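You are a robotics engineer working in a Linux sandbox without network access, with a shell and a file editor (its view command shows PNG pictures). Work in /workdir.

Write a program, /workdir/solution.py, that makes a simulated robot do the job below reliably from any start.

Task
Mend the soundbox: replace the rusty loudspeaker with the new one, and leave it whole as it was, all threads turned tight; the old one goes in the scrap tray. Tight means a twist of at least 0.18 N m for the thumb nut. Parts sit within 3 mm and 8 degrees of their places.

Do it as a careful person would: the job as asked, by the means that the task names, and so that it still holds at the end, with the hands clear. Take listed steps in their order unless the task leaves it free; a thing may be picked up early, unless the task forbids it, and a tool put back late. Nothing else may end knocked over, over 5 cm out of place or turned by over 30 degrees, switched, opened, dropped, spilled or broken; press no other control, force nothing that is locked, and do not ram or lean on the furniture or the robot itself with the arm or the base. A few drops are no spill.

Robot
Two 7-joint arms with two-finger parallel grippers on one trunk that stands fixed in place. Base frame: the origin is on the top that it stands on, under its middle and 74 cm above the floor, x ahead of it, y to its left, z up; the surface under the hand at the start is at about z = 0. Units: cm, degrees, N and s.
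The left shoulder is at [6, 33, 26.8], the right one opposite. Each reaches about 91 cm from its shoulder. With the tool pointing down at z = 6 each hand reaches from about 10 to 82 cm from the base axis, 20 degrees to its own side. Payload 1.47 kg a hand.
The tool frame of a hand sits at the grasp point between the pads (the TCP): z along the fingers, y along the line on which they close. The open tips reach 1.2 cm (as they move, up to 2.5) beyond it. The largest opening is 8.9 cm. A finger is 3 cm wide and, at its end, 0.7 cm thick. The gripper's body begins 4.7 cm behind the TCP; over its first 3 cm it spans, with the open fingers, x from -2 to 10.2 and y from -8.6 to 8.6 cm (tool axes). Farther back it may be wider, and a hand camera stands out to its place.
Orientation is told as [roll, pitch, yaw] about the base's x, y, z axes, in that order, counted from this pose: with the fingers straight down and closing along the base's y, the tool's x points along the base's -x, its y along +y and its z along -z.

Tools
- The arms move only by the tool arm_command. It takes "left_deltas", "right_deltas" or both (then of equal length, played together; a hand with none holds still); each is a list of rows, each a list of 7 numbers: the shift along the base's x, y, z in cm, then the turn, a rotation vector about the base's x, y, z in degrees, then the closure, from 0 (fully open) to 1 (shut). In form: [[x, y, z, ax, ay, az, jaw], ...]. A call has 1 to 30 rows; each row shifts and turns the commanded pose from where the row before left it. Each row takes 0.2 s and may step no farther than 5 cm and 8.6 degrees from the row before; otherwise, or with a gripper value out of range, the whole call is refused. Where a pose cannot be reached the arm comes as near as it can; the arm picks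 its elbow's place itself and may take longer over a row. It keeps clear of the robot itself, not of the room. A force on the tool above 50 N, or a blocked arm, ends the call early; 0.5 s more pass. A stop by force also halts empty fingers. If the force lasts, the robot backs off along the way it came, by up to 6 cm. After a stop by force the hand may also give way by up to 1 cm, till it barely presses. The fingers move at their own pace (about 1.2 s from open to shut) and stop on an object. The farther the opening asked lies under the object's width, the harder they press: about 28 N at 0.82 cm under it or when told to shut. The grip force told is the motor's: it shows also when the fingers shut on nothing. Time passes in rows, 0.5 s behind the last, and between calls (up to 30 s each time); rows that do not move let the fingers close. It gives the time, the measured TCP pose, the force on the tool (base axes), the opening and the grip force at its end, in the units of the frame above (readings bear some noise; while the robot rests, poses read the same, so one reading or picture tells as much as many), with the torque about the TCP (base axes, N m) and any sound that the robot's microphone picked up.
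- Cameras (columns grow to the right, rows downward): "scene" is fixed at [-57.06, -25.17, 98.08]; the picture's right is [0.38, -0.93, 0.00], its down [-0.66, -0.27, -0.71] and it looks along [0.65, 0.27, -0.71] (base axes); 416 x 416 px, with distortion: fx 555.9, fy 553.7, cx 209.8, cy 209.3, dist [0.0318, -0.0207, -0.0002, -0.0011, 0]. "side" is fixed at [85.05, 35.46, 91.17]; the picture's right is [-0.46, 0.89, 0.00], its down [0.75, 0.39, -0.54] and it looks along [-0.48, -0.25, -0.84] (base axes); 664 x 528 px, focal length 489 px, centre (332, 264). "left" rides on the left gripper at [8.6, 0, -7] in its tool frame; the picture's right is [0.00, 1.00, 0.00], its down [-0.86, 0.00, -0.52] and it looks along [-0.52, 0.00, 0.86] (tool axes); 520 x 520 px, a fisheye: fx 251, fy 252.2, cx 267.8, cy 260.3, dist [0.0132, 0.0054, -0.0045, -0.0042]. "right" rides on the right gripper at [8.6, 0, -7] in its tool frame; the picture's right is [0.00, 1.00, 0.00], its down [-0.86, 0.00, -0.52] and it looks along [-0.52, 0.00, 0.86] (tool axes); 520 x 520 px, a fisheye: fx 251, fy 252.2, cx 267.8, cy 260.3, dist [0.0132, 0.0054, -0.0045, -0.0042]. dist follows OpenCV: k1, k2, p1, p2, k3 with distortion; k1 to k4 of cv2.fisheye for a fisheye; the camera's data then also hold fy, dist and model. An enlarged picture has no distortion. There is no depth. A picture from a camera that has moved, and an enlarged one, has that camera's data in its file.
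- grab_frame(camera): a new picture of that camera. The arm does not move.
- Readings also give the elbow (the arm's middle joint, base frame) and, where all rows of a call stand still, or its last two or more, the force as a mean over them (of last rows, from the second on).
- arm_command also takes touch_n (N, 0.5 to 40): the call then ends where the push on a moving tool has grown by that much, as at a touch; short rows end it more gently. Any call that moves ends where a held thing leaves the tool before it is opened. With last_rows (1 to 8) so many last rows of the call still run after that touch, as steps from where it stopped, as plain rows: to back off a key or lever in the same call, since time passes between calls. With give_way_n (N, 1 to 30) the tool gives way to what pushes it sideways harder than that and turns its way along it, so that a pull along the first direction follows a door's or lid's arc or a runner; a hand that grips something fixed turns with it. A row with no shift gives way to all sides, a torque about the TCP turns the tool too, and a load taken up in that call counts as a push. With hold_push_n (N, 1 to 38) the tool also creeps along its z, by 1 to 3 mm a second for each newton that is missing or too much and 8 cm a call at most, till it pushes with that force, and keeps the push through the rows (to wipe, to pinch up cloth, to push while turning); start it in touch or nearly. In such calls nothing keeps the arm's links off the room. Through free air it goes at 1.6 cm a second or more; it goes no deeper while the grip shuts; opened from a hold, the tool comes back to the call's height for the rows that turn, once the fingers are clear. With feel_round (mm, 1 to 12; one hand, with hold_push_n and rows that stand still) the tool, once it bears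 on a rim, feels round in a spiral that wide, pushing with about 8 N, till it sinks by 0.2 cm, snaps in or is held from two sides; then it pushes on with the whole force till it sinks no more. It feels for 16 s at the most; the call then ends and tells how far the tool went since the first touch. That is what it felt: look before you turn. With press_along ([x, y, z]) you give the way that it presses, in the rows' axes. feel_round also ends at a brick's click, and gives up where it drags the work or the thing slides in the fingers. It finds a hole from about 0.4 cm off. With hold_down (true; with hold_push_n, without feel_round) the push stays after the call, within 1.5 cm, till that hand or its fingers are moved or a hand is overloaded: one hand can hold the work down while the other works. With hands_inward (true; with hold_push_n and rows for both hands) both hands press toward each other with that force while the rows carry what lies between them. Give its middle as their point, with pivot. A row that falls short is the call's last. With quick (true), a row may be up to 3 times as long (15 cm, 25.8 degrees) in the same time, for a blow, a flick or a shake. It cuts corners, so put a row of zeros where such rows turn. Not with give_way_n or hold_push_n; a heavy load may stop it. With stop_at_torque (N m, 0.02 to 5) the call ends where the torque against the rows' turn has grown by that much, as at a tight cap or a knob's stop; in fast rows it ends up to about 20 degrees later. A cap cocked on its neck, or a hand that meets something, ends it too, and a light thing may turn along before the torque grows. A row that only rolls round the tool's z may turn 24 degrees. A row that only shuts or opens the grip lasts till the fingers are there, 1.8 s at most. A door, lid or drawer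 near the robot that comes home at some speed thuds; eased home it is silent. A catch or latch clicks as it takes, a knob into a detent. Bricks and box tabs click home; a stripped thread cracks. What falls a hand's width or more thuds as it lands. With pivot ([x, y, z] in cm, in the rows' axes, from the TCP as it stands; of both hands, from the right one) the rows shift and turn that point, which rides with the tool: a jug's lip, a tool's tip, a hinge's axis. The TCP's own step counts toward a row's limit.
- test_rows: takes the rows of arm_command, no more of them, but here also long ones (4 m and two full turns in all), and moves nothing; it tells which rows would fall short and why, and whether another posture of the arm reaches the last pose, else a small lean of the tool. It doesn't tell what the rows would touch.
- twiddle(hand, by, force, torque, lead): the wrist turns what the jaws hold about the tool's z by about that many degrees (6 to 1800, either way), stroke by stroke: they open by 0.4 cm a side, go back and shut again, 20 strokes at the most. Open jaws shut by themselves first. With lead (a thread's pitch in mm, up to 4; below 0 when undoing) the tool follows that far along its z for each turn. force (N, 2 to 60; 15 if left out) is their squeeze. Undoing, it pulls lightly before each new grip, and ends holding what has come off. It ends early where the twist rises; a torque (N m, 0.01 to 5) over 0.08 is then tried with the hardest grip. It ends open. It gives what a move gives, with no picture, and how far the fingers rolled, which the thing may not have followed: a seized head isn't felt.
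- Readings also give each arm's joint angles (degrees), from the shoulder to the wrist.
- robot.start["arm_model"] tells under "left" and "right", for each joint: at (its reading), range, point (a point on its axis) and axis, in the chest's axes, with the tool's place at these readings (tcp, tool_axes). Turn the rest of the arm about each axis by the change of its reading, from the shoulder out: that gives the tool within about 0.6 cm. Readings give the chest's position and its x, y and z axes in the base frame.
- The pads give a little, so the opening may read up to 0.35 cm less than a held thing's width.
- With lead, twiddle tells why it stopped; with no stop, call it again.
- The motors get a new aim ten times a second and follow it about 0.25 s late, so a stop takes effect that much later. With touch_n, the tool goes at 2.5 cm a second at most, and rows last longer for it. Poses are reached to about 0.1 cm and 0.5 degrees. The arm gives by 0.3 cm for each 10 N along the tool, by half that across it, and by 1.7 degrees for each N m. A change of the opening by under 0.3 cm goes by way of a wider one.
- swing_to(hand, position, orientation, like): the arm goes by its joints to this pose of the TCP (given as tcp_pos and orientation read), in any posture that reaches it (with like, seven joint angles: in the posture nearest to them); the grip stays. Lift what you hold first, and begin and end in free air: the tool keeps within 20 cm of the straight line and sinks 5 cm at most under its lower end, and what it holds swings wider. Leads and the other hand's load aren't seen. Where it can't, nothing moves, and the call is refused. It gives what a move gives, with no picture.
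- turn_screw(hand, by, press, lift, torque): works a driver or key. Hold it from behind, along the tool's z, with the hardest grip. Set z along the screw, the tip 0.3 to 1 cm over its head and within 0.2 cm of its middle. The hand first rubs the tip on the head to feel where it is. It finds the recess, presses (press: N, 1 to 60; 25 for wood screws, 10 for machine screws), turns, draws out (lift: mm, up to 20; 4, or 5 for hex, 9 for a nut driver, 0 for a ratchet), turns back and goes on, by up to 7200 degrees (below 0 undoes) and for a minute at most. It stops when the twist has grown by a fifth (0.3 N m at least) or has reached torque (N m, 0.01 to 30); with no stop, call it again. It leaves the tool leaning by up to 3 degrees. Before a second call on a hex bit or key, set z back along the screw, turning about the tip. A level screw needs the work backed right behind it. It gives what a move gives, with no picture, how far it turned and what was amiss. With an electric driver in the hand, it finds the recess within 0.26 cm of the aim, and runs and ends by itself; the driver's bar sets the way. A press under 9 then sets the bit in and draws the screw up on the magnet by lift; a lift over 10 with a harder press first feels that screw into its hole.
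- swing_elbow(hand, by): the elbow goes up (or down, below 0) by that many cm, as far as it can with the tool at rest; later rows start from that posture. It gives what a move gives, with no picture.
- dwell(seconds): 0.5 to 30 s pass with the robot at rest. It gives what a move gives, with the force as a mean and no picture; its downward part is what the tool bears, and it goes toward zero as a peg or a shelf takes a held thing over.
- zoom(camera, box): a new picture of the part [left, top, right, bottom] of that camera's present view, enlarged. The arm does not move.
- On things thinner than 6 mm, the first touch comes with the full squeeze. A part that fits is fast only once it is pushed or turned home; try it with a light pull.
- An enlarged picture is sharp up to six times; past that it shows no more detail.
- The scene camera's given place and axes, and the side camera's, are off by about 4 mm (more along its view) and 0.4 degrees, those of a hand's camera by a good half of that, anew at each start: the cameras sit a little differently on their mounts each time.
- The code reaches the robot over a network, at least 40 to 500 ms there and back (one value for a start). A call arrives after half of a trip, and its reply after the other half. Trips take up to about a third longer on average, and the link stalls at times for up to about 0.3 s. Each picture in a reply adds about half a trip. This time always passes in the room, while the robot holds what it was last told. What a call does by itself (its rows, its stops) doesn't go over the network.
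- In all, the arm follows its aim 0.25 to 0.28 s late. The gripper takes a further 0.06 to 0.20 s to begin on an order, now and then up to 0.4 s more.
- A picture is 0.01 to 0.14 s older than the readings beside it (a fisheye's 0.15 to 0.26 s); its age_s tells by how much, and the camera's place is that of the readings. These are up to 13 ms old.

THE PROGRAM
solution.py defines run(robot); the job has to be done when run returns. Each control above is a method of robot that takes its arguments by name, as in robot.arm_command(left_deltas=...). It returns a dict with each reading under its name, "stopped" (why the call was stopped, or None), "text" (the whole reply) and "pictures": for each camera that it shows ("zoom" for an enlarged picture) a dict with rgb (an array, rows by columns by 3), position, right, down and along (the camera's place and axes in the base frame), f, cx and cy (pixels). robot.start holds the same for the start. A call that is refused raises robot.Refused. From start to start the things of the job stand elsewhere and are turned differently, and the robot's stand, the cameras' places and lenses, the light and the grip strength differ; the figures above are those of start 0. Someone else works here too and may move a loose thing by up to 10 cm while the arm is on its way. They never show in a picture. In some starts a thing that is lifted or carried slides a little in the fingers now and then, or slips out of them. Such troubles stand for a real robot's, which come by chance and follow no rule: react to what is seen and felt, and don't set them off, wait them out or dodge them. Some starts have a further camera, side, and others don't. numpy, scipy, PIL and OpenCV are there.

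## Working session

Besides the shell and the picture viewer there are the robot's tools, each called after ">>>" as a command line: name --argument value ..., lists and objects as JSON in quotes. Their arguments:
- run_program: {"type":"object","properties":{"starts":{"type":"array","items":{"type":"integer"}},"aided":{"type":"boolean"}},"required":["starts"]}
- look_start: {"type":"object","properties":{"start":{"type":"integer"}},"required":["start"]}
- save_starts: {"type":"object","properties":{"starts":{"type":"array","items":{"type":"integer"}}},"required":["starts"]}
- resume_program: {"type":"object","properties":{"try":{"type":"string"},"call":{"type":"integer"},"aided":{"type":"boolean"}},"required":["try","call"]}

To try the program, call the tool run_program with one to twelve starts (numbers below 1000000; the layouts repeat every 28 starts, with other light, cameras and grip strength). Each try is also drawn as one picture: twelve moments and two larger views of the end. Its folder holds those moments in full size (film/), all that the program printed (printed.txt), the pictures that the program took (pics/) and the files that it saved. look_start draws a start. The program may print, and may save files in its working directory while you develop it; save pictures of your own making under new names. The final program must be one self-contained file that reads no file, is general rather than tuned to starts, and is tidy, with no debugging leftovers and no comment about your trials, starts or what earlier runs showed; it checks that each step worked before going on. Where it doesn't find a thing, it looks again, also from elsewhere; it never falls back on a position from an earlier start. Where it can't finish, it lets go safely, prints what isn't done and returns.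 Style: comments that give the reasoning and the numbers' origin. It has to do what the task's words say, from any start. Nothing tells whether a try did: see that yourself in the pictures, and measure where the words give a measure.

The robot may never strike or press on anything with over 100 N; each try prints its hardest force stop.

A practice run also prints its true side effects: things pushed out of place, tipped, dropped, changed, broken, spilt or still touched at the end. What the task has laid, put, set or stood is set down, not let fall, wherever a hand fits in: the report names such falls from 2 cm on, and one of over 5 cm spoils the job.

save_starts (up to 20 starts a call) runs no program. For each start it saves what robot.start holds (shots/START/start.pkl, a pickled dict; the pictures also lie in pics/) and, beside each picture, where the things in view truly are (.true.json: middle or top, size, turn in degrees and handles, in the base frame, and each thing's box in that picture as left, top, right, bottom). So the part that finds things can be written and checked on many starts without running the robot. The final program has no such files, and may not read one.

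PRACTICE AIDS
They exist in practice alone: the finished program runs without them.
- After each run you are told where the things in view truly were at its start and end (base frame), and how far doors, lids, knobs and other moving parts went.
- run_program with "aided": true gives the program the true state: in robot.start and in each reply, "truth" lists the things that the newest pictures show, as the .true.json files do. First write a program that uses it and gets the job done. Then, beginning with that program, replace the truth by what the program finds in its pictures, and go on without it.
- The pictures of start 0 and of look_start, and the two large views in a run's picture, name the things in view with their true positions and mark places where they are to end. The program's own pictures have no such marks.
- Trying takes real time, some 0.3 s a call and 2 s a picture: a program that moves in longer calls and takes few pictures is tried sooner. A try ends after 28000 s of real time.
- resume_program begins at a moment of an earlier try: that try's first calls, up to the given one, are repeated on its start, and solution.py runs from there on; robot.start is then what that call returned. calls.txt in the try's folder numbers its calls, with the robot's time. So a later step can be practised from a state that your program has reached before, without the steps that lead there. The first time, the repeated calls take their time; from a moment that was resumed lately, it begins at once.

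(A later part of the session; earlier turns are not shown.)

>>> run_program --starts '[89,103,95,104,100,84,85,86,87,88,90,91]'

```text
start 89: the program ran to its end; ended at 1962 s after 640 calls; force stops 0; side effects: none; picture: runs/035_start89/film.png
truly, at the start (base frame, cm): speaker panel middle [24.7, 20.2, 4.5], turned -153.0 degrees; new loudspeaker middle [50.4, 26.2, 1.6], turned 65.0 degrees; rear cover middle [24.7, 20.2, 5.7], turned -153.0 degrees; thumb nut middle [29.9, 22.8, 8.0], turned -153.0 degrees; thumb nut middle [19.4, 17.5, 8.0], turned -153.0 degrees; pod scrap top [11.9, -9.7, 0.4], turned -134.0 degrees; leaflet middle [52.7, 2.9, 13.3], turned -129.0 degrees; spares board middle [46.1, 37.9, 0.8], turned -130.0 degrees
truly, at the end (base frame, cm): speaker panel middle [24.5, 20.3, 4.5], turned -153.0 degrees; new loudspeaker middle [24.5, 20.3, 4.3], turned -153.0 degrees; rear cover middle [24.5, 20.4, 5.7], turned -154.0 degrees; thumb nut middle [29.8, 23.0, 8.0], turned 117.0 degrees; thumb nut middle [19.2, 17.7, 8.0], turned 102.0 degrees; rusty loudspeaker middle [12.2, -9.6, 2.0], turned 46.0 degrees; pod scrap top [11.9, -9.7, 0.4], turned -134.0 degrees; leaflet middle [52.7, 2.9, 13.3], turned -129.0 degrees; scrap tray middle [11.9, -9.7, 1.5], turned -134.0 degrees; spares board middle [46.1, 37.9, 0.8], turned -130.0 degrees
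The soundbox is mended.

start 103: the program ran to its end; ended at 2224 s after 749 calls; force stops 0; side effects: none; picture: runs/035_start103/film.png
truly, at the start (base frame, cm): speaker panel middle [21.7, 17.0, 4.5], turned -154.0 degrees; new loudspeaker middle [46.4, 29.5, 2.4], turned 98.0 degrees; rear cover middle [21.7, 17.0, 5.7], turned -154.0 degrees; thumb nut middle [27.1, 19.5, 8.0], turned -154.0 degrees; thumb nut middle [16.4, 14.4, 8.0], turned -154.0 degrees; pod scrap top [10.5, -13.1, 0.4], turned -153.0 degrees; leaflet middle [50.9, -3.6, 13.3], turned -139.0 degrees; spares board middle [40.7, 36.0, 0.8], turned -140.0 degrees
truly, at the end (base frame, cm): speaker panel middle [21.6, 17.2, 4.5], turned -155.0 degrees; new loudspeaker middle [21.6, 17.1, 4.3], turned -155.0 degrees; clamp strap middle [21.5, 17.1, 6.4], turned -155.0 degrees; rear cover middle [21.6, 17.2, 5.7], turned -155.0 degrees; thumb nut middle [26.9, 19.7, 8.0], turned 85.0 degrees; thumb nut middle [16.3, 14.6, 8.0], turned -98.0 degrees; rusty loudspeaker middle [10.1, -13.3, 2.0], turned 27.0 degrees; pod scrap top [10.5, -13.1, 0.4], turned -153.0 degrees; scrap tray middle [10.5, -13.1, 1.5], turned -153.0 degrees; leaflet middle [50.9, -3.6, 13.3], turned -139.0 degrees; spares board middle [40.7, 36.0, 0.8], turned -140.0 degrees
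Trying to find the panel: the panel could not be measured.
Trying to find the panel: the panel could not be measured.
Trying to fit the rear cover: the left arm was stopped: stopped in row 5 (left hand): the held thing left the tool; the commanded pose is now the measured one.
The soundbox is mended.

start 95: the program ran to its end; ended at 1938 s after 614 calls; force stops 0; side effects: none; picture: runs/035_start95/film.png
truly, at the start (base frame, cm): speaker panel middle [22.2, 20.2, 4.5], turned -166.0 degrees; new loudspeaker middle [46.2, 43.4, 3.2], turned -171.0 degrees; rear cover middle [22.2, 20.2, 5.7], turned -166.0 degrees; thumb nut middle [27.9, 21.6, 8.0], turned -166.0 degrees; thumb nut middle [16.5, 18.7, 8.0], turned -166.0 degrees; pod scrap top [10.1, -10.0, 0.4], turned -137.0 degrees; leaflet middle [50.6, 6.6, 13.3], turned -131.0 degrees; spares board middle [42.7, 42.1, 0.8], turned -146.0 degrees
truly, at the end (base frame, cm): speaker panel middle [22.1, 20.4, 4.5], turned -166.0 degrees; clamp strap middle [22.1, 20.4, 6.4], turned -166.0 degrees; rear cover middle [22.1, 20.5, 5.7], turned -166.0 degrees; thumb nut middle [27.8, 21.8, 8.0], turned 97.0 degrees; thumb nut middle [16.4, 19.0, 8.0], turned 99.0 degrees; rusty loudspeaker middle [9.9, -10.1, 2.0], turned 43.0 degrees; pod scrap top [10.1, -10.0, 0.4], turned -137.0 degrees; leaflet middle [50.6, 6.6, 13.3], turned -131.0 degrees; scrap tray middle [10.1, -10.0, 1.5], turned -137.0 degrees; spares board middle [42.7, 42.1, 0.8], turned -146.0 degrees
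The soundbox is mended.

start 104: the program ran to its end; ended at 1837 s after 683 calls; force stops 0; side effects: none; picture: runs/035_start104/film.png
truly, at the start (base frame, cm): speaker panel middle [15.4, -11.9, 4.5], turned -94.0 degrees; new loudspeaker middle [15.7, 19.6, 2.5], turned -169.0 degrees; rear cover middle [15.4, -11.9, 5.7], turned -94.0 degrees; thumb nut middle [15.8, -6.0, 8.0], turned -94.0 degrees; thumb nut middle [15.0, -17.8, 8.0], turned -94.0 degrees; pod scrap top [22.0, -47.4, 0.4], turned -60.0 degrees; leaflet middle [39.5, -3.7, 13.3], turned -84.0 degrees; scrap tray middle [22.0, -47.4, 1.5], turned -60.0 degrees; spares board middle [11.9, 12.6, 0.8], turned -104.0 degrees
truly, at the end (base frame, cm): speaker panel middle [15.2, -12.0, 4.5], turned -94.0 degrees; new loudspeaker middle [15.1, -12.0, 4.3], turned -94.0 degrees; rear cover middle [15.1, -12.0, 5.7], turned -94.0 degrees; thumb nut middle [15.6, -6.1, 8.0], turned 137.0 degrees; thumb nut middle [14.7, -17.9, 8.0], turned 125.0 degrees; rusty loudspeaker middle [22.1, -47.5, 2.0], turned 120.0 degrees; pod scrap top [22.0, -47.4, 0.4], turned -60.0 degrees; leaflet middle [39.5, -3.7, 13.3], turned -84.0 degrees; spares board middle [11.9, 12.6, 0.8], turned -104.0 degrees; scrap tray middle [22.0, -47.4, 1.5], turned -60.0 degrees
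truly, parts that move: cooker lid turns from 0 (shut) to 95 (open) degrees: -0 at the start, -0 to -0 on the way, -0 at the end
The soundbox is mended.

start 100: the program ran to its end; ended at 1964 s after 631 calls; force stops 0; side effects: none; picture: runs/035_start100/film.png
truly, at the start (base frame, cm): speaker panel middle [42.1, 7.2, 4.5], turned -135.0 degrees; new loudspeaker middle [58.5, 31.0, 1.6], turned 40.0 degrees; rear cover middle [42.1, 7.2, 5.7], turned -135.0 degrees; thumb nut middle [46.2, 11.4, 8.0], turned -135.0 degrees; thumb nut middle [38.0, 3.0, 8.0], turned -135.0 degrees; pod scrap top [21.3, -7.4, 0.4], turned -144.0 degrees; leaflet middle [56.0, -5.9, 13.3], turned -133.0 degrees; scrap tray middle [21.3, -7.4, 1.5], turned -144.0 degrees; spares board middle [42.4, 33.3, 0.8], turned -107.0 degrees
truly, at the end (base frame, cm): speaker panel middle [42.0, 7.3, 4.5], turned -135.0 degrees; new loudspeaker middle [41.9, 7.3, 4.3], turned -135.0 degrees; clamp strap middle [41.9, 7.3, 6.4], turned -135.0 degrees; rear cover middle [42.0, 7.2, 5.7], turned -135.0 degrees; thumb nut middle [46.2, 11.4, 8.0], turned 133.0 degrees; thumb nut middle [37.8, 3.1, 8.0], turned 142.0 degrees; rusty loudspeaker middle [21.2, -7.3, 2.0], turned 36.0 degrees; pod scrap top [21.3, -7.4, 0.4], turned -144.0 degrees; leaflet middle [56.0, -5.9, 13.3], turned -133.0 degrees; scrap tray middle [21.3, -7.4, 1.5], turned -144.0 degrees; spares board middle [42.4, 33.3, 0.8], turned -107.0 degrees
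The soundbox is mended.

start 84: the program ran to its end; ended at 1921 s after 674 calls; force stops 0; side effects: none; picture: runs/035_start84/film.png
truly, at the start (base frame, cm): speaker panel middle [38.3, 12.7, 4.5], turned -103.0 degrees; new loudspeaker middle [60.2, 37.6, 2.3], turned -136.0 degrees; rear cover middle [38.3, 12.7, 5.7], turned -103.0 degrees; thumb nut middle [39.6, 18.4, 8.0], turned -103.0 degrees; thumb nut middle [36.9, 6.9, 8.0], turned -103.0 degrees; pod scrap top [13.4, -10.3, 0.4], turned -161.0 degrees; leaflet middle [60.2, -2.1, 13.3], turned -132.0 degrees; spares board middle [53.3, 40.2, 0.8], turned -147.0 degrees
truly, at the end (base frame, cm): speaker panel middle [38.1, 12.7, 4.5], turned -103.0 degrees; new loudspeaker middle [38.1, 12.7, 4.3], turned -103.0 degrees; rear cover middle [38.1, 12.7, 5.7], turned -103.0 degrees; thumb nut middle [39.5, 18.5, 8.0], turned 33.0 degrees; thumb nut middle [36.8, 7.0, 8.0], turned 26.0 degrees; rusty loudspeaker middle [15.7, -9.5, 2.0], turned -161.0 degrees; pod scrap top [13.6, -10.2, 0.4], turned -161.0 degrees; leaflet middle [60.2, -2.1, 13.3], turned -132.0 degrees; spares board middle [53.3, 40.2, 0.8], turned -147.0 degrees
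Trying to scrap the rusty loudspeaker: something is in the way under the rusty loudspeaker.
Trying to scrap the rusty loudspeaker: something is in the way under the rusty loudspeaker.
The soundbox is mended.

start 85: the program ran to its end; ended at 1775 s after 597 calls; force stops 0; side effects: none; picture: runs/035_start85/film.png
truly, at the start (base frame, cm): speaker panel middle [40.1, 11.6, 4.5], turned -115.0 degrees; new loudspeaker middle [57.4, 30.5, 1.6], turned -66.0 degrees; rear cover middle [40.1, 11.6, 5.7], turned -115.0 degrees; thumb nut middle [42.5, 16.9, 8.0], turned -115.0 degrees; thumb nut middle [37.6, 6.2, 8.0], turned -115.0 degrees; pod scrap top [13.2, -10.5, 0.4], turned -160.0 degrees; spares board middle [49.4, 39.5, 0.8], turned -123.0 degrees; leaflet middle [59.7, -0.5, 13.3], turned -132.0 degrees; scrap tray middle [13.2, -10.5, 1.5], turned -160.0 degrees
truly, at the end (base frame, cm): speaker panel middle [39.9, 11.6, 4.5], turned -114.0 degrees; new loudspeaker middle [39.9, 11.6, 4.3], turned -114.0 degrees; clamp strap middle [39.9, 11.5, 6.4], turned -114.0 degrees; rear cover middle [39.9, 11.5, 5.7], turned -115.0 degrees; thumb nut middle [42.3, 17.0, 8.0], turned 164.0 degrees; thumb nut middle [37.5, 6.2, 8.0], turned 18.0 degrees; rusty loudspeaker middle [14.8, -10.1, 2.0], turned -160.0 degrees; pod scrap top [13.2, -10.5, 0.4], turned -160.0 degrees; leaflet middle [59.7, -0.5, 13.3], turned -132.0 degrees; spares board middle [49.4, 39.5, 0.8], turned -123.0 degrees
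Trying to fit the rear cover: the left arm was stopped: stopped in row 2 (left hand): the held thing left the tool; the commanded pose is now the measured one.
The soundbox is mended.

start 86: the program ran to its end; ended at 2096 s after 649 calls; force stops 0; side effects: none; picture: runs/035_start86/film.png
truly, at the start (base frame, cm): speaker panel middle [40.8, 9.4, 4.5], turned -153.0 degrees; new loudspeaker middle [63.0, 29.7, 2.1], turned 165.0 degrees; rear cover middle [40.8, 9.4, 5.7], turned -153.0 degrees; thumb nut middle [46.1, 12.0, 8.0], turned -153.0 degrees; thumb nut middle [35.6, 6.7, 8.0], turned -153.0 degrees; pod scrap top [19.4, -7.0, 0.4], turned -154.0 degrees; leaflet middle [55.6, -6.1, 13.3], turned -135.0 degrees; spares board middle [54.2, 32.6, 0.8], turned -127.0 degrees; scrap tray middle [19.4, -7.0, 1.5], turned -154.0 degrees
truly, at the end (base frame, cm): speaker panel middle [40.7, 9.5, 4.5], turned -153.0 degrees; new loudspeaker middle [40.8, 9.5, 4.3], turned -153.0 degrees; clamp strap middle [40.6, 9.6, 6.4], turned -153.0 degrees; rear cover middle [40.7, 9.5, 5.7], turned -153.0 degrees; thumb nut middle [46.0, 12.2, 8.0], turned 127.0 degrees; thumb nut middle [35.4, 6.8, 8.0], turned 98.0 degrees; rusty loudspeaker middle [19.4, -7.0, 2.0], turned 26.0 degrees; pod scrap top [19.4, -7.0, 0.4], turned -154.0 degrees; leaflet middle [55.6, -6.1, 13.3], turned -135.0 degrees; scrap tray middle [19.4, -7.0, 1.5], turned -154.0 degrees; spares board middle [54.2, 32.6, 0.8], turned -127.0 degrees
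The soundbox is mended.

start 87: the program ran to its end; ended at 3113 s after 774 calls; force stops 0; side effects: none; picture: runs/035_start87/film.png
truly, at the start (base frame, cm): speaker panel middle [26.2, 18.1, 4.5], turned -83.0 degrees; new loudspeaker middle [56.2, 24.2, 2.0], turned -22.0 degrees; rear cover middle [26.2, 18.1, 5.7], turned -83.0 degrees; thumb nut middle [25.5, 24.0, 8.0], turned -83.0 degrees; thumb nut middle [26.9, 12.3, 8.0], turned -83.0 degrees; pod scrap top [16.3, -9.4, 0.4], turned -145.0 degrees; leaflet middle [50.7, -9.2, 13.3], turned -131.0 degrees; scrap tray middle [16.3, -9.4, 1.5], turned -145.0 degrees; spares board middle [56.3, 36.2, 0.8], turned -124.0 degrees
truly, at the end (base frame, cm): speaker panel middle [25.7, 18.6, 4.5], turned -81.0 degrees; new loudspeaker middle [25.7, 18.5, 4.3], turned -81.0 degrees; clamp strap middle [25.6, 18.5, 6.4], turned -81.0 degrees; rear cover middle [25.7, 18.6, 5.7], turned -81.0 degrees; thumb nut middle [24.8, 24.4, 8.0], turned 152.0 degrees; thumb nut middle [26.6, 12.8, 8.0], turned 106.0 degrees; rusty loudspeaker middle [16.3, -9.5, 2.0], turned -144.0 degrees; pod scrap top [16.3, -9.4, 0.4], turned -145.0 degrees; leaflet middle [50.7, -9.2, 13.3], turned -131.0 degrees; scrap tray middle [16.3, -9.4, 1.5], turned -145.0 degrees
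Trying to take off the thumb nut: the thumb nut did not come off.
Trying to take off the thumb nut: the thumb nut did not come off.
Trying to take off the thumb nut: the left arm was stopped: stopped in row 2 (left hand): the held thing left the tool; the commanded pose is now the measured one.
Trying to take off the thumb nut: the left arm was stopped: stopped in row 1 (left hand): the held thing left the tool; the commanded pose is now the measured one.
The soundbox is mended.

start 88: the program ran to its end; ended at 1903 s after 606 calls; force stops 0; side effects: none; picture: runs/035_start88/film.png
truly, at the start (base frame, cm): speaker panel middle [28.7, 17.0, 4.5], turned -140.0 degrees; new loudspeaker middle [62.0, 33.8, 2.1], turned -128.0 degrees; rear cover middle [28.7, 17.0, 5.7], turned -140.0 degrees; thumb nut middle [33.2, 20.8, 8.0], turned -140.0 degrees; thumb nut middle [24.2, 13.2, 8.0], turned -140.0 degrees; pod scrap top [16.5, -5.2, 0.4], turned -133.0 degrees; leaflet middle [54.7, -8.0, 13.3], turned -134.0 degrees; spares board middle [54.6, 40.5, 0.8], turned -169.0 degrees; scrap tray middle [16.5, -5.2, 1.5], turned -133.0 degrees
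truly, at the end (base frame, cm): speaker panel middle [28.5, 17.1, 4.5], turned -140.0 degrees; new loudspeaker middle [28.6, 17.1, 4.3], turned -140.0 degrees; clamp strap middle [28.4, 17.1, 6.4], turned -140.0 degrees; rear cover middle [28.5, 17.2, 5.7], turned -140.0 degrees; thumb nut middle [33.1, 20.9, 8.0], turned 118.0 degrees; thumb nut middle [24.0, 13.4, 8.0], turned 117.0 degrees; rusty loudspeaker middle [16.5, -5.3, 2.0], turned 47.0 degrees; pod scrap top [16.5, -5.2, 0.4], turned -133.0 degrees; scrap tray middle [16.5, -5.2, 1.5], turned -133.0 degrees; leaflet middle [54.7, -8.0, 13.3], turned -134.0 degrees
The soundbox is mended.

start 90: the program ran to its end; ended at 1928 s after 610 calls; force stops 0; side effects: none; picture: runs/035_start90/film.png
truly, at the start (base frame, cm): speaker panel middle [33.5, 15.2, 4.5], turned -164.0 degrees; new loudspeaker middle [55.3, 38.2, 2.7], turned -9.0 degrees; rear cover middle [33.5, 15.2, 5.7], turned -164.0 degrees; thumb nut middle [39.2, 16.8, 8.0], turned -164.0 degrees; thumb nut middle [27.9, 13.6, 8.0], turned -164.0 degrees; pod scrap top [18.1, -8.7, 0.4], turned -155.0 degrees; spares board middle [48.4, 34.7, 0.8], turned -126.0 degrees; leaflet middle [60.9, -0.5, 13.3], turned -139.0 degrees; scrap tray middle [18.1, -8.7, 1.5], turned -155.0 degrees
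truly, at the end (base frame, cm): speaker panel middle [33.4, 15.4, 4.5], turned -164.0 degrees; new loudspeaker middle [33.4, 15.4, 4.3], turned -164.0 degrees; clamp strap middle [33.4, 15.4, 6.4], turned -164.0 degrees; rear cover middle [33.4, 15.3, 5.7], turned -164.0 degrees; thumb nut middle [39.1, 17.0, 8.0], turned 119.0 degrees; thumb nut middle [27.8, 13.7, 8.0], turned 107.0 degrees; rusty loudspeaker middle [18.9, -8.4, 2.0], turned 26.0 degrees; pod scrap top [18.1, -8.7, 0.4], turned -155.0 degrees; scrap tray middle [18.1, -8.7, 1.5], turned -155.0 degrees; leaflet middle [60.9, -0.5, 13.3], turned -139.0 degrees; spares board middle [48.4, 34.7, 0.8], turned -126.0 degrees
The soundbox is mended.

start 91: the program ran to its end; ended at 2554 s after 787 calls; force stops 0; side effects: none; picture: runs/035_start91/film.png
truly, at the start (base frame, cm): speaker panel middle [22.1, 15.3, 4.5], turned -141.0 degrees; new loudspeaker middle [42.8, 25.1, 2.0], turned -139.0 degrees; rear cover middle [22.1, 15.3, 5.7], turned -141.0 degrees; thumb nut middle [26.6, 19.0, 8.0], turned -141.0 degrees; thumb nut middle [17.5, 11.5, 8.0], turned -141.0 degrees; pod scrap top [9.2, -11.4, 0.4], turned -148.0 degrees; leaflet middle [50.6, -3.2, 13.3], turned -139.0 degrees; spares board middle [43.8, 34.8, 0.8], turned -149.0 degrees
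truly, at the end (base frame, cm): speaker panel middle [21.9, 15.8, 4.5], turned -139.0 degrees; rear cover middle [21.9, 15.8, 5.7], turned -140.0 degrees; thumb nut middle [26.4, 19.6, 8.0], turned 114.0 degrees; thumb nut middle [17.4, 11.9, 8.0], turned 61.0 degrees; rusty loudspeaker middle [9.2, -11.4, 2.0], turned 31.0 degrees; pod scrap top [9.2, -11.4, 0.4], turned -148.0 degrees; scrap tray middle [9.2, -11.4, 1.5], turned -148.0 degrees; leaflet middle [50.6, -3.2, 13.3], turned -139.0 degrees; spares board middle [43.8, 34.8, 0.8], turned -149.0 degrees
Trying to take off the thumb nut: the thumb nut did not come off.
Trying to fit the thumb nut: the left arm was stopped: stopped in row 2 (left hand): the held thing left the tool; the commanded pose is now the measured one.
Trying to fit the thumb nut: the left arm was stopped: stopped in row 7 (left hand): the held thing left the tool; the commanded pose is now the measured one.
The soundbox is mended.
```

```bash
cd /workdir; python3 summ.py 035 | cut -c1-260; for s in 87 91; do echo == $s; grep -n "touch_n': 2}\|SETBACK\|STEP take off the thumb\|STEP take off the rear" runs/035_start$s/log.txt | cut -c1-135 | head -42; done
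```

```text
035_start84 miss ssnnn jam 0 rolled [] badfits 1 j3 53 j7 160 F4 cannot 0 slides scraloudspeaker[0.5,0.0,0.2,-11.8] scraloudspeaker[0.4,0.1,-0.1,-11.3] low 38tra:0.62/0.87 40tra:0.65/0.87 79Hnut:0.64/0.00
035_start85 miss n jam 0 rolled [] badfits 1 j3 33 j7 157 F3 cannot 0 slides takecover[0.0,-0.6,-0.2,-0.1] takestrap[0.0,-0.1,0.0,0.2] fit strap[0.0,-0.2,-0.1,-0.0] low
035_start86 miss nn jam 0 rolled [] badfits 0 j3 37 j7 162 F4 cannot 0 slides takestrap[-0.0,-0.1,1.9,0.1] scraloudspeaker[0.0,-0.2,0.2,-0.4] low
035_start87 miss nn jam 0 rolled [] badfits 0 j3 38 j7 145 F6 cannot 0 slides low 43lou:0.91/0.65
035_start88 miss scnn jam 0 rolled [] badfits 0 j3 58 j7 145 F3 cannot 0 slides takenut[0.2,-0.2,-1.4,-1.0] takestrap[-0.1,-0.2,-0.3,0.0] low
035_start89 miss nnnn jam 0 rolled [] badfits 1 j3 46 j7 148 F2 cannot 0 slides takenut[-0.2,0.2,1.5,0.6] low
035_start90 miss nnn jam 0 rolled [] badfits 0 j3 49 j7 156 F2 cannot 0 slides fit nut[-0.2,0.2,1.2,0.2] low
035_start91 miss nnn jam 0 rolled [] badfits 7 j3 54 j7 159 F4 cannot 0 slides low
035_start95 miss cn jam 0 rolled [] badfits 1 j3 105 j7 146 F6 cannot 0 slides takecover[-0.0,-0.4,0.0,0.1] fit cover[-0.3,-0.5,58.3,-0.3] fit cover[0.3,-0.0,-56.2,0.5] low 84Hnut:0.60/0.00
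035_start100 miss ln jam 0 rolled [] badfits 1 j3 43 j7 148 F3 cannot 0 slides low
035_start103 miss lnnnnn jam 0 rolled [] badfits 2 j3 53 j7 147 F5 cannot 0 slides fit cover[0.0,-0.7,-0.0,-0.1] low
035_start104 miss scnnnnnnnn jam 0 rolled [] badfits 0 j3 115 j7 141 F6 cannot 5 slides low
== 87
28:STEP take off the thumb nut
50:124 l arm 9 {'touch_n': 2} [25.47 23.99 10.21] [0.0, 0.0, -173.0] F [0.4, 0.2, -0.3] gap 2.58 e -5 j 16 22 stopped in row 3 (left ha
61:174 l arm 9 {'touch_n': 2} [25.39 23.97 10.29] [-0.1, 0.0, -172.7] F [-1.2, -0.6, -1.6] gap 2.59 e -5 j 15 23 stopped in row 2 (left
72:225 l arm 9 {'touch_n': 2} [25.40 24.01 10.40] [0.0, 0.0, -172.9] F [0.0, 0.0, 0.9] gap 2.59 e -5 j 14 22 stopped in row 3 (left han
83:276 l arm 9 {'touch_n': 2} [25.41 24.02 10.62] [0.0, -0.1, -172.9] F [0.3, -0.2, -0.1] gap 2.6 e -5 j 14 23 stopped in row 2 (left h
94:326 l arm 9 {'touch_n': 2} [25.36 24.00 10.70] [0.0, -0.1, -172.7] F [-0.1, -0.3, 0.5] gap 2.6 e -5 j 14 23 stopped in row 2 (left h
105:377 l arm 9 {'touch_n': 2} [25.37 24.01 10.81] [0.0, -0.1, -172.6] F [-0.3, -1.1, -0.1] gap 2.62 e -4 j 14 23 stopped in row 2 (lef
116:428 l arm 9 {'touch_n': 2} [25.40 24.08 11.37] [0.0, -0.1, -172.7] F [-0.4, -0.4, -0.2] gap 2.61 e -5 j 13 23 stopped in row 8 (lef
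127:512 l arm 9 {'touch_n': 2} [25.33 24.03 10.82] [0.4, 0.0, -170.4] F [-0.2, 0.3, 0.0] gap 2.59 e -5 j 14 25 stopped in row 2 (left h
138:579 l arm 9 {'touch_n': 2} [25.29 24.05 10.92] [0.2, 0.1, -169.2] F [0.0, -0.8, -0.1] gap 2.6 e -5 j 14 26 stopped in row 2 (left h
140:SETBACK the thumb nut did not come off
163:679 l arm 9 {'touch_n': 2} [25.28 24.02 10.63] [0.0, 0.0, -168.9] F [0.2, -0.5, -0.3] gap 2.52 e -5 j 13 27 stopped in row 2 (left 
174:761 l arm 9 {'touch_n': 2} [25.20 24.02 10.67] [0.0, -0.3, -169.0] F [-0.1, -0.7, -0.1] gap 2.54 e -5 j 14 27 stopped in row 3 (lef
185:843 l arm 9 {'touch_n': 2} [25.23 24.04 10.66] [0.1, -0.1, -168.5] F [0.5, -0.3, -0.4] gap 2.51 e -5 j 14 27 stopped in row 2 (left
196:925 l arm 9 {'touch_n': 2} [25.20 24.03 10.86] [0.0, -0.3, -167.2] F [0.3, 0.0, -0.6] gap 2.51 e -5 j 14 28 stopped in row 2 (left 
207:1007 l arm 9 {'touch_n': 2} [25.21 24.04 10.85] [0.1, 0.0, -167.8] F [-0.4, -1.0, 0.0] gap 2.51 e -5 j 14 27 stopped in row 2 (left
218:1089 l arm 9 {'touch_n': 2} [25.20 24.04 10.74] [-0.1, -0.2, -169.4] F [-0.3, 0.0, 0.9] gap 2.51 e -5 j 14 26 stopped in row 2 (lef
229:1171 l arm 9 {'touch_n': 2} [25.19 24.05 10.82] [-0.2, -0.2, -166.3] F [-0.4, -0.3, -0.3] gap 2.51 e -5 j 15 29 stopped in row 3 (l
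240:1253 l arm 9 {'touch_n': 2} [25.05 24.02 10.94] [0.1, 0.1, -168.0] F [-0.1, 0.1, 1.3] gap 2.51 e -5 j 15 27 stopped in row 3 (left 
251:1335 l arm 9 {'touch_n': 2} [25.14 24.08 11.01] [0.2, 0.0, -168.3] F [0.3, 0.9, -0.3] gap 2.52 e -5 j 14 27 stopped in row 3 (left 
253:SETBACK the thumb nut did not come off
255:SETBACK the left arm was stopped: stopped in row 2 (left hand): the held thing left the tool; the commanded pose is now the measure
257:SETBACK the left arm was stopped: stopped in row 1 (left hand): the held thing left the tool; the commanded pose is now the measure
281:1418 l arm 9 {'touch_n': 2} [24.90 24.28 11.20] [0.0, -0.1, -167.9] F [0.9, -0.4, -0.4] gap 2.52 e -5 j 13 28  
294:STEP take off the thumb nut
316:1511 l arm 9 {'touch_n': 2} [26.68 12.62 10.15] [-0.3, 0.0, -170.7] F [0.1, -0.2, 0.2] gap 2.6 e -5 j 28 41 stopped in row 2 (left 
327:1561 l arm 9 {'touch_n': 2} [26.75 12.66 10.18] [0.0, 0.0, -170.4] F [-0.5, 0.0, 0.0] gap 2.59 e -6 j 27 42 stopped in row 2 (left 
338:1612 l arm 9 {'touch_n': 2} [26.66 12.61 10.41] [-0.1, 0.1, -170.7] F [0.2, 0.6, 0.1] gap 2.6 e -6 j 27 42 stopped in row 3 (left h
349:1663 l arm 9 {'touch_n': 2} [26.73 12.62 10.59] [-0.1, 0.1, -170.6] F [-0.3, 0.6, -0.2] gap 2.58 e -5 j 26 42 stopped in row 3 (lef
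360:1713 l arm 9 {'touch_n': 2} [26.69 12.62 10.64] [0.1, -0.2, -170.6] F [-0.8, -0.2, -0.5] gap 2.6 e -5 j 26 42 stopped in row 2 (lef
371:1764 l arm 9 {'touch_n': 2} [26.63 12.58 10.60] [-0.2, -0.1, -170.6] F [0.2, 0.9, -0.3] gap 2.61 e -6 j 26 42 stopped in row 2 (lef
382:1815 l arm 9 {'touch_n': 2} [26.70 12.65 10.81] [0.0, -0.2, -170.5] F [-0.2, -0.7, 0.4] gap 2.6 e -6 j 26 42 stopped in row 4 (left
393:1868 l arm 9 {'touch_n': 2} [26.68 12.60 11.32] [-0.2, 0.0, -170.6] F [0.1, 0.0, -0.2] gap 2.59 e -6 j 26 42  
406:STEP take off the rear cover
== 91
29:STEP take off the thumb nut
50:121 l arm 9 {'touch_n': 2} [26.64 18.99 10.07] [0.0, 0.1, -170.3] F [0.4, 0.2, 0.2] gap 2.37 e -5 j 18 33 stopped in row 2 (left han
61:169 l arm 9 {'touch_n': 2} [26.58 19.00 10.16] [-0.1, 0.0, -170.4] F [-0.3, 0.3, 0.4] gap 2.38 e -5 j 19 33 stopped in row 2 (left h
72:217 l arm 9 {'touch_n': 2} [26.64 19.02 10.27] [-0.1, 0.1, -170.4] F [0.7, -0.2, 0.2] gap 2.4 e -5 j 19 33 stopped in row 2 (left ha
83:265 l arm 9 {'touch_n': 2} [26.52 18.99 10.43] [-0.1, 0.3, -170.2] F [0.1, 0.0, 0.3] gap 2.41 e -6 j 20 33 stopped in row 2 (left ha
94:313 l arm 9 {'touch_n': 2} [26.64 19.02 10.55] [-0.1, 0.2, -170.5] F [-0.1, -0.2, 0.9] gap 2.39 e -6 j 19 32 stopped in row 3 (left 
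105:361 l arm 9 {'touch_n': 2} [26.60 19.02 10.61] [-0.1, 0.1, -170.2] F [-0.1, -1.0, -0.2] gap 2.4 e -5 j 20 33 stopped in row 3 (left
116:410 l arm 9 {'touch_n': 2} [26.59 19.06 11.04] [-0.1, 0.2, -170.1] F [-0.7, -0.5, -0.4] gap 2.4 e -6 j 19 33 stopped in row 8 (left
127:489 l arm 9 {'touch_n': 2} [26.60 19.09 10.65] [0.2, 0.2, -167.7] F [-0.2, 0.1, 0.4] gap 2.41 e -5 j 20 34 stopped in row 2 (left h
138:568 l arm 9 {'touch_n': 2} [26.48 19.08 10.69] [0.2, 0.4, -167.0] F [-1.1, 0.0, 0.0] gap 2.4 e -6 j 20 35 stopped in row 2 (left ha
140:SETBACK the thumb nut did not come off
163:668 l arm 9 {'touch_n': 2} [26.40 19.39 10.65] [-0.3, -0.2, -173.3] F [0.9, -0.1, -0.5] gap 2.43 e -6 j 20 29 stopped in row 4 (lef
174:747 l arm 9 {'touch_n': 2} [26.41 19.41 10.62] [-0.3, 0.0, -177.6] F [-0.3, 0.9, 0.2] gap 2.42 e -5 j 18 26 stopped in row 3 (left 
185:805 l arm 9 {'touch_n': 2} [26.45 19.36 11.24] [-0.6, 0.0, -178.5] F [-0.7, -0.4, 0.0] gap 2.39 e -5 j 18 25  
198:STEP take off the thumb nut
220:898 l arm 9 {'touch_n': 2} [17.48 11.69 10.25] [0.0, -0.1, 161.2] F [0.3, -0.6, -0.5] gap 2.39 e -8 j 28 26 stopped in row 3 (left 
231:946 l arm 9 {'touch_n': 2} [17.51 11.68 10.30] [0.1, -0.1, 161.0] F [-0.5, 0.7, -0.4] gap 2.39 e -8 j 27 26 stopped in row 2 (left 
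242:993 l arm 9 {'touch_n': 2} [17.43 11.69 10.40] [-0.1, -0.1, 161.1] F [-0.5, -0.5, -0.5] gap 2.44 e -8 j 27 26 stopped in row 2 (lef
253:1041 l arm 9 {'touch_n': 2} [17.43 11.70 10.50] [-0.1, 0.0, 161.1] F [-0.4, 0.4, 0.7] gap 2.41 e -8 j 27 27 stopped in row 2 (left 
264:1089 l arm 9 {'touch_n': 2} [17.38 11.73 10.56] [0.0, 0.1, 161.2] F [-0.2, 1.4, 0.1] gap 2.43 e -8 j 26 27 stopped in row 2 (left h
275:1137 l arm 9 {'touch_n': 2} [17.37 11.69 10.78] [-0.1, 0.1, 160.9] F [1.0, -0.4, 0.4] gap 2.4 e -8 j 26 27 stopped in row 3 (left h
286:1185 l arm 9 {'touch_n': 2} [17.50 11.69 10.75] [-0.1, -0.1, 160.9] F [-1.1, -0.4, 0.2] gap 2.37 e -8 j 26 26 stopped in row 3 (lef
297:1235 l arm 9 {'touch_n': 2} [17.41 11.64 11.21] [-0.2, 0.1, 161.0] F [-0.2, -0.6, -0.6] gap 2.41 e -8 j 26 27  
310:STEP take off the rear cover
644:SETBACK the left arm was stopped: stopped in row 2 (left hand): the held thing left the tool; the commanded pose is now the measure
685:SETBACK the left arm was stopped: stopped in row 7 (left hand): the held thing left the tool; the commanded pose is now the measure
```

```bash
cd /workdir; sed -n '112,165p;250,293p' runs/035_start87/log.txt | cut -c1-200 | sed 's/stopped in row/SR/; s/the force on the tool changed.*//'
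```

```text
413 l twi 0 {'by': -90} [25.43 24.01 10.78] [0.1, 0.1, -172.7] F [0.4, 0.3, -0.6] gap 3.87 e -5 j 14 23  ['fingers rolled: -90.0', 'strokes: 2']
416 l arm 13  [25.43 23.97 10.85] [0.0, 0.1, 97.3] F [-0.4, 0.3, 0.1] gap 3.87 e 2 j -7 -53  
424 l twi 0 {'by': -90} [25.43 24.02 10.85] [0.0, 0.0, -172.7] F [0.6, 0.3, -0.3] gap 3.87 e -5 j 14 23  ['fingers rolled: -90.0', 'strokes: 2']
426 l arm 1  [25.43 24.02 10.85] [0.0, 0.0, -172.7] F [0.1, 0.8, 1.0] gap 2.61 e -5 j 14 23  
428 l arm 9 {'touch_n': 2} [25.40 24.08 11.37] [0.0, -0.1, -172.7] F [-0.4, -0.4, -0.2] gap 2.61 e -5 j 13 23 SR 8 (left hand): 
431 l arm 7  [25.40 24.01 10.84] [-0.1, -0.2, -172.7] F [-4.6, 0.3, 4.0] gap 2.61 e -4 j 14 23  
435 l arm 13  [25.41 24.00 10.81] [0.2, 0.2, 97.1] F [0.5, -0.9, -0.3] gap 3.81 e 2 j -7 -54  
451 l twi 0 {'by': -90} [25.31 24.01 10.80] [0.2, 0.1, -170.8] F [-0.7, 0.1, 0.6] gap 3.88 e -5 j 14 25  ['fingers rolled: -90.0', 'strokes: 3']
455 l arm 13  [25.31 23.96 10.80] [0.2, 0.2, 99.1] F [-0.3, 0.0, -0.3] gap 3.88 e 2 j -7 -52  
471 l twi 0 {'by': -90} [25.43 24.01 10.82] [-0.1, 0.0, -171.9] F [-1.1, -0.4, 0.4] gap 3.88 e -5 j 14 24  ['fingers rolled: -90.0', 'strokes: 3']
474 l arm 13  [25.36 23.96 10.81] [-0.3, 0.1, 98.1] F [0.1, -0.4, 0.6] gap 3.88 e 2 j -7 -52  
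490 l twi 0 {'by': -90} [25.32 24.00 10.79] [-0.1, 0.2, -172.8] F [-0.2, -1.0, 0.3] gap 3.88 e -5 j 14 23  ['fingers rolled: -90.0', 'strokes: 3']
494 l arm 13  [25.37 24.01 10.86] [0.1, 0.4, 97.3] F [-0.1, 0.6, 0.0] gap 3.88 e 2 j -8 -54  
510 l twi 0 {'by': -90} [25.33 24.03 10.82] [0.4, 0.0, -170.4] F [-0.1, -0.4, -0.3] gap 3.88 e -5 j 14 25  ['fingers rolled: -90.0', 'strokes: 3']
511 l arm 1  [25.33 24.03 10.82] [0.4, 0.0, -170.4] F [0.4, 0.6, 0.9] gap 2.59 e -5 j 14 25  
512 l arm 9 {'touch_n': 2} [25.33 24.03 10.82] [0.4, 0.0, -170.4] F [-0.2, 0.3, 0.0] gap 2.59 e -5 j 14 25 SR 2 (left hand): 
514 l arm 2  [25.33 24.03 10.82] [0.4, 0.0, -170.3] F [0.0, -0.6, -0.4] gap 2.59 e -5 j 14 25  
518 l arm 13  [25.32 24.03 10.83] [0.4, 0.3, 99.7] F [0.0, 1.2, 0.4] gap 3.82 e 2 j -7 -52  
533 l twi 0 {'by': -90} [25.28 24.00 10.80] [0.0, -0.4, -172.0] F [0.9, -1.1, 0.2] gap 3.87 e -5 j 14 24  ['fingers rolled: -90.0', 'strokes: 3']
537 l arm 13  [25.35 24.03 10.86] [0.0, -0.3, 98.1] F [0.5, 0.4, -1.1] gap 3.87 e 2 j -7 -52  
553 l twi 0 {'by': -90} [25.31 24.05 10.84] [-0.2, -0.2, -169.2] F [1.1, 0.0, -0.8] gap 3.87 e -5 j 14 26  ['fingers rolled: -90.0', 'strokes: 3']
556 l arm 13  [25.33 24.05 10.82] [-0.1, 0.0, 100.7] F [-0.6, 0.0, 0.2] gap 3.87 e 2 j -6 -50  
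564 l twi 0 {'by': -90} [25.26 24.01 10.87] [-0.1, 0.1, -169.4] F [0.8, 0.3, -0.9] gap 3.87 e -5 j 14 26  ['fingers rolled: -90.0', 'strokes: 2']
568 l arm 13  [25.34 24.03 10.93] [0.2, 0.3, 100.4] F [-0.3, -1.5, -0.2] gap 3.87 e 2 j -7 -51  
576 l twi 0 {'by': -90} [25.30 24.05 10.91] [0.2, 0.1, -169.2] F [-0.3, -0.4, -0.6] gap 3.87 e -5 j 14 26  ['fingers rolled: -90.0', 'strokes: 2']
578 l arm 1  [25.30 24.05 10.91] [0.2, 0.1, -169.2] F [-1.1, -0.3, -0.5] gap 2.6 e -5 j 14 26  
579 l arm 9 {'touch_n': 2} [25.29 24.05 10.92] [0.2, 0.1, -169.2] F [0.0, -0.8, -0.1] gap 2.6 e -5 j 14 26 SR 2 (left hand): 
580 l arm 2  [25.30 24.05 10.93] [0.2, 0.1, -169.2] F [0.3, -0.3, 0.0] gap 2.6 e -5 j 14 26  
SETBACK the thumb nut did not come off
581 l arm 2  [25.25 24.06 13.99] [0.2, 0.1, -169.2] F [0.0, 0.2, 0.3] gap 2.6 e -5 j 13 26  
583 l arm 3  [25.35 24.18 18.90] [0.2, 0.1, -169.2] F [0.2, -0.1, -0.4] gap 2.6 e -5 j 11 26  
   WALL -3.5
587 l arm 15 {'touch_n': 10} [25.66 22.06 19.09] [0.2, 0.0, 97.1] F [0.4, -0.6, 0.2] gap 2.6 e 3 j -7 -48  
   fit 14  panel [26.09 18.19 -0.08] yaw 97.8 tilt 0.1 edges 0.97 col 0.84
   WALL -3.6
590 l arm 3 {'touch_n': 10} [25.32 24.08 17.10] [-0.3, 0.1, 97.6] F [-0.4, -0.5, 0.3] gap 2.6 e 4 j -9 -50  
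592 l arm 1  [25.33 24.08 17.10] [-0.3, 0.1, 97.6] F [-0.7, 0.0, -0.8] gap 4.4 e 4 j -9 -50  
   fit 15  thumb nut [25.33 24.03 7.76] yaw 103.6 tilt 0.5 edges 0.95 col 0.97
596 l arm 10 {'touch_n': 5} [25.30 23.88 13.06] [0.1, -0.1, 97.9] F [0.4, -0.1, -0.6] gap 4.4 e 4 j -10 -50  
   fit 16  thumb nut [25.32 24.03 7.79] yaw 103.8 tilt 0.2 edges 0.95 col 0.97
600 l arm 12 {'touch_n': 5} [25.34 23.95 10.46] [0.1, -0.1, 97.8] F [0.7, -0.5, -0.6] gap 4.4 e 3 j -11 -50  
601 l arm 2  [25.28 24.06 10.56] [0.1, -0.1, 97.8] F [-0.1, -1.2, 0.0] gap 4.4 e 4 j -11 -50  
602 l arm 1  [25.28 24.07 10.55] [0.1, -0.1, 97.8] F [-0.4, 0.4, 0.0] gap 3.75 e 3 j -11 -50  
618 l twi 0 {'by': -90} [25.36 24.04 10.57] [0.2, 0.1, -168.9] F [0.3, -0.4, -0.4] gap 3.82 e -4 j 12 27  ['fingers rolled: -90.0', 'strokes: 3']
622 l arm 13  [25.35 24.03 10.60] [0.3, 0.0, 100.9] F [-0.7, 0.4, 0.5] gap 3.82 e 3 j -8 -49  
637 l twi 0 {'by': -90} [25.26 24.02 10.63] [0.2, -0.3, -169.9] F [-0.4, -0.3, 0.1] gap 3.82 e -4 j 12 26  ['fingers rolled: -90.0', 'strokes: 3']
641 l arm 13  [25.20 24.06 10.58] [0.0, 0.0, 100.2] F [-0.5, 0.1, 0.7] gap 3.82 e 3 j -8 -50  
657 l twi 0 {'by': -90} [25.23 24.03 10.61] [-0.3, -0.2, -167.8] F [-0.4, 0.2, 0.2] gap 3.79 e -5 j 14 28  ['fingers rolled: -90.0', 'strokes: 3']
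660 l arm 13  [25.22 24.06 10.63] [-0.1, 0.1, 102.0] F [1.0, 0.1, 0.3] gap 3.85 e 2 j -7 -48  
676 l twi 0 {'by': -90} [25.28 24.02 10.63] [0.0, 0.0, -168.9] F [-0.2, 0.3, 1.1] gap 3.85 e -4 j 13 27  ['fingers rolled: -90.0', 'strokes: 3']
678 l arm 1  [25.28 24.02 10.63] [0.0, 0.0, -168.9] F [0.3, 0.1, -0.2] gap 2.52 e -5 j 13 27  
679 l arm 9 {'touch_n': 2} [25.28 24.02 10.63] [0.0, 0.0, -168.9] F [0.2, -0.5, -0.3] gap 2.52 e -5 j 13 27 SR 2 (left hand): 
680 l arm 2  [25.28 24.02 10.63] [0.0, 0.0, -168.9] F [0.0, 0.1, 0.1] gap 2.52 e -4 j 13 27  
684 l arm 13  [25.29 24.02 10.62] [0.3, 0.3, 101.0] F [-0.3, -0.1, 0.2] gap 3.83 e 3 j -8 -50  
1333 l arm 1  [25.14 24.08 11.01] [0.2, 0.0, -168.3] F [0.8, -0.4, 0.4] gap 2.52 e -5 j 14 27  
1335 l arm 9 {'touch_n': 2} [25.14 24.08 11.01] [0.2, 0.0, -168.3] F [0.3, 0.9, -0.3] gap 2.52 e -5 j 14 27 SR 3 (left hand): 
1336 l arm 2  [25.14 24.08 11.01] [0.2, 0.0, -168.3] F [-0.5, 0.1, 0.7] gap 2.52 e -5 j 14 27  
SETBACK the thumb nut did not come off
1338 l arm 2  [25.17 23.97 14.49] [0.2, 0.3, -168.3] F [-0.7, 0.1, -0.3] gap 0.0 e -5 j 13 27 SR 2 (left hand): the held thing left the tool; the commanded pose is now the measured one 
SETBACK the left arm was stopped: SR 2 (left hand): the held thing left the tool; the commanded pose is now the measured one
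1339 l arm 2  [25.20 23.95 14.53] [0.2, 0.2, -168.4] F [0.0, -0.2, 0.4] gap 0.0 e -5 j 13 27 SR 1 (left hand): the held thing left the tool; the commanded pose is now the measured one 
SETBACK the left arm was stopped: SR 1 (left hand): the held thing left the tool; the commanded pose is now the measured one
1340 l arm 2  [25.15 23.94 19.02] [0.2, 0.3, -168.3] F [-0.2, 0.9, 0.7] gap 0.0 e -6 j 12 27  
   WALL -3.7
1344 l arm 15 {'touch_n': 10} [25.62 22.19 18.92] [0.0, 0.1, 97.8] F [-0.3, -0.1, 0.3] gap 0.0 e 4 j -7 -48  
   fit 17  panel [25.82 18.49 -0.07] yaw 99.1 tilt 0.2 edges 0.91 col 0.84
   WALL -4.0
1348 l arm 3 {'touch_n': 10} [24.85 24.29 17.20] [-0.2, -0.3, 99.3] F [-0.7, 0.0, -0.4] gap 0.0 e 4 j -8 -48  
1349 l arm 1  [24.85 24.28 17.20] [-0.2, -0.3, 99.3] F [0.2, 0.7, 0.0] gap 4.42 e 4 j -8 -48  
   fit 18  thumb nut [24.88 24.33 7.75] yaw 94.1 tilt 0.2 edges 0.93 col 0.97
1353 l arm 10 {'touch_n': 5} [24.80 24.37 12.95] [0.0, 0.1, 99.3] F [-0.4, 0.8, 0.0] gap 4.42 e 4 j -10 -49  
   fit 19  thumb nut [24.88 24.32 7.77] yaw 94.2 tilt 0.1 edges 0.98 col 0.97
1357 l arm 11 {'touch_n': 5} [24.94 24.27 10.48] [0.0, 0.1, 99.2] F [0.4, -0.2, -0.1] gap 4.42 e 4 j -11 -49  
1358 l arm 2  [24.95 24.36 10.50] [0.0, 0.1, 99.2] F [0.4, 0.4, 0.5] gap 4.42 e 4 j -11 -49  
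1359 l arm 1  [24.86 24.25 10.54] [0.0, 0.1, 99.2] F [-0.2, -0.2, 0.2] gap 4.42 e 4 j -11 -49  
1360 l arm 1  [24.89 24.38 10.52] [0.0, 0.1, 99.2] F [-0.7, 0.0, -1.3] gap 4.42 e 4 j -11 -49  
1361 l arm 1  [24.89 24.38 10.51] [0.5, -0.1, 99.2] F [0.6, -0.7, 1.1] gap 3.84 e 4 j -11 -49  
1378 l twi 0 {'by': -90} [24.81 24.29 10.54] [-0.4, -0.2, -167.8] F [0.4, -1.0, 0.7] gap 3.63 e -4 j 13 29  ['fingers rolled: -90.0', 'strokes: 3']
1382 l arm 13  [24.84 24.26 10.56] [-0.1, 0.0, 102.2] F [-0.1, 0.4, 1.0] gap 3.83 e 3 j -8 -47  
1390 l twi 0 {'by': -90} [24.87 24.28 10.59] [-0.3, 0.3, -167.6] F [0.6, -0.1, -0.3] gap 3.83 e -5 j 13 29  ['fingers rolled: -90.0', 'strokes: 2']
1394 l arm 13  [24.85 24.27 10.61] [-0.1, 0.4, 102.1] F [-0.4, 0.0, 0.1] gap 3.83 e 3 j -8 -48  
1402 l twi 0 {'by': -90} [24.88 24.29 10.62] [0.2, 0.3, -167.6] F [0.4, -0.2, 0.1] gap 3.83 e -4 j 13 28  ['fingers rolled: -90.0', 'strokes: 2']
1405 l arm 13  [24.88 24.29 10.56] [0.1, 0.0, 101.9] F [0.5, -0.4, -0.3] gap 3.83 e 3 j -8 -48  
1413 l twi 0 {'by': -90} [24.90 24.27 10.66] [0.0, -0.1, -167.9] F [0.0, 0.1, -0.5] gap 3.83 e -5 j 13 28  ['fingers rolled: -90.0', 'strokes: 2']
1415 l arm 1  [24.91 24.27 10.66] [0.0, -0.1, -167.9] F [0.4, -0.2, 0.8] gap 2.52 e -5 j 13 28  
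1418 l arm 9 {'touch_n': 2} [24.90 24.28 11.20] [0.0, -0.1, -167.9] F [0.9, -0.4, -0.4] gap 2.52 e -5 j 13 28  
1418 l arm 1  [24.89 24.28 11.18] [-0.1, -0.1, -167.9] F [0.2, 0.2, -0.3] gap 2.52 e -5 j 13 28  
1421 l arm 2 {'touch_n': 15} [25.00 24.19 14.37] [0.0, -0.1, -167.9] F [1.3, 0.1, -0.8] gap 2.52 e -5 j 12 28  
   fit 20 held thumb nut [25.00 24.19 11.50] yaw 177.1 tilt 0.6 edges 0.87 col 0.00
   held [-0.12 0.01 -2.75 0.02 0.06 -15.01]
1426 l arm 9  [43.82 16.04 14.19] [0.1, -0.4, 156.1] F [-0.1, -0.8, 0.7] gap 2.52 e 0 j 10 0  
   fit 21 held thumb nut [43.83 16.04 11.32] yaw 141.2 tilt 0.7 edges 0.92 col 0.00
   held [-0.12 -0.02 -2.75 -0.10 0.28 -14.91]
1432 l arm 24 {'touch_n': 4} [43.91 16.09 3.38] [-0.1, 0.0, 156.0] F [0.1, 0.0, 0.3] gap 2.52 e 1 j 9 3  
1434 l arm 10 {'touch_n': 2.5} [43.86 16.00 2.91] [0.0, -0.2, 156.1] F [1.1, -0.1, 0.9] gap 2.52 e 1 j 9 3 SR 7 (left hand): 
1436 l arm 1  [43.86 15.99 2.91] [0.0, -0.3, 156.1] F [-0.2, -0.4, -0.2] gap 4.22 e 1 j 9 3  
1438 l arm 4  [43.83 16.26 12.81] [0.0, -0.2, 156.1] F [0.1, 0.1, -0.3] gap 4.22 e 0 j 10 0  
   fit 22  thumb nut [43.80 16.03 -0.03] yaw 141.3 tilt 1.9 edges 0.82 col 0.97
```

```bash
cd /workdir; for d in runs/035_*; do echo -n "${d#runs/035_} : "; grep "touch_n': 2}" $d/log.txt | sed -E 's/.*stopped in row ([0-9]+).*/\1/; s/^[0-9]+ [lr] arm.*/free/' | tr '\n' ' '; echo; done
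```

```text
start100 : 2 3 2 2 2 3 4 5 free 4 3 2 3 3 4 3 free 
start103 : 3 3 3 3 2 3 free 2 3 2 3 3 2 4 free 
start104 : 2 2 4 3 2 free 4 3 2 2 2 free 
start84 : 3 3 3 4 3 free 3 2 2 2 2 free 
start85 : 3 3 2 3 3 3 free 2 3 2 2 2 free 
start86 : 3 3 3 3 2 3 3 free 3 2 3 2 3 3 6 7 free 
start87 : 3 2 3 2 2 2 8 2 2 2 3 2 2 2 2 3 3 3 free 2 2 3 3 2 2 4 free 
start88 : 3 2 2 3 3 2 free 4 2 3 4 3 2 free 
start89 : 2 2 3 2 2 3 3 free 2 2 3 2 2 2 free 
start90 : 3 2 4 2 2 3 free 2 2 3 2 3 4 free 
start91 : 2 2 2 2 3 3 8 2 2 4 3 free 3 2 2 2 2 3 3 free 
start95 : 2 3 2 3 2 3 5 free 3 2 2 2 3 2 free 
```

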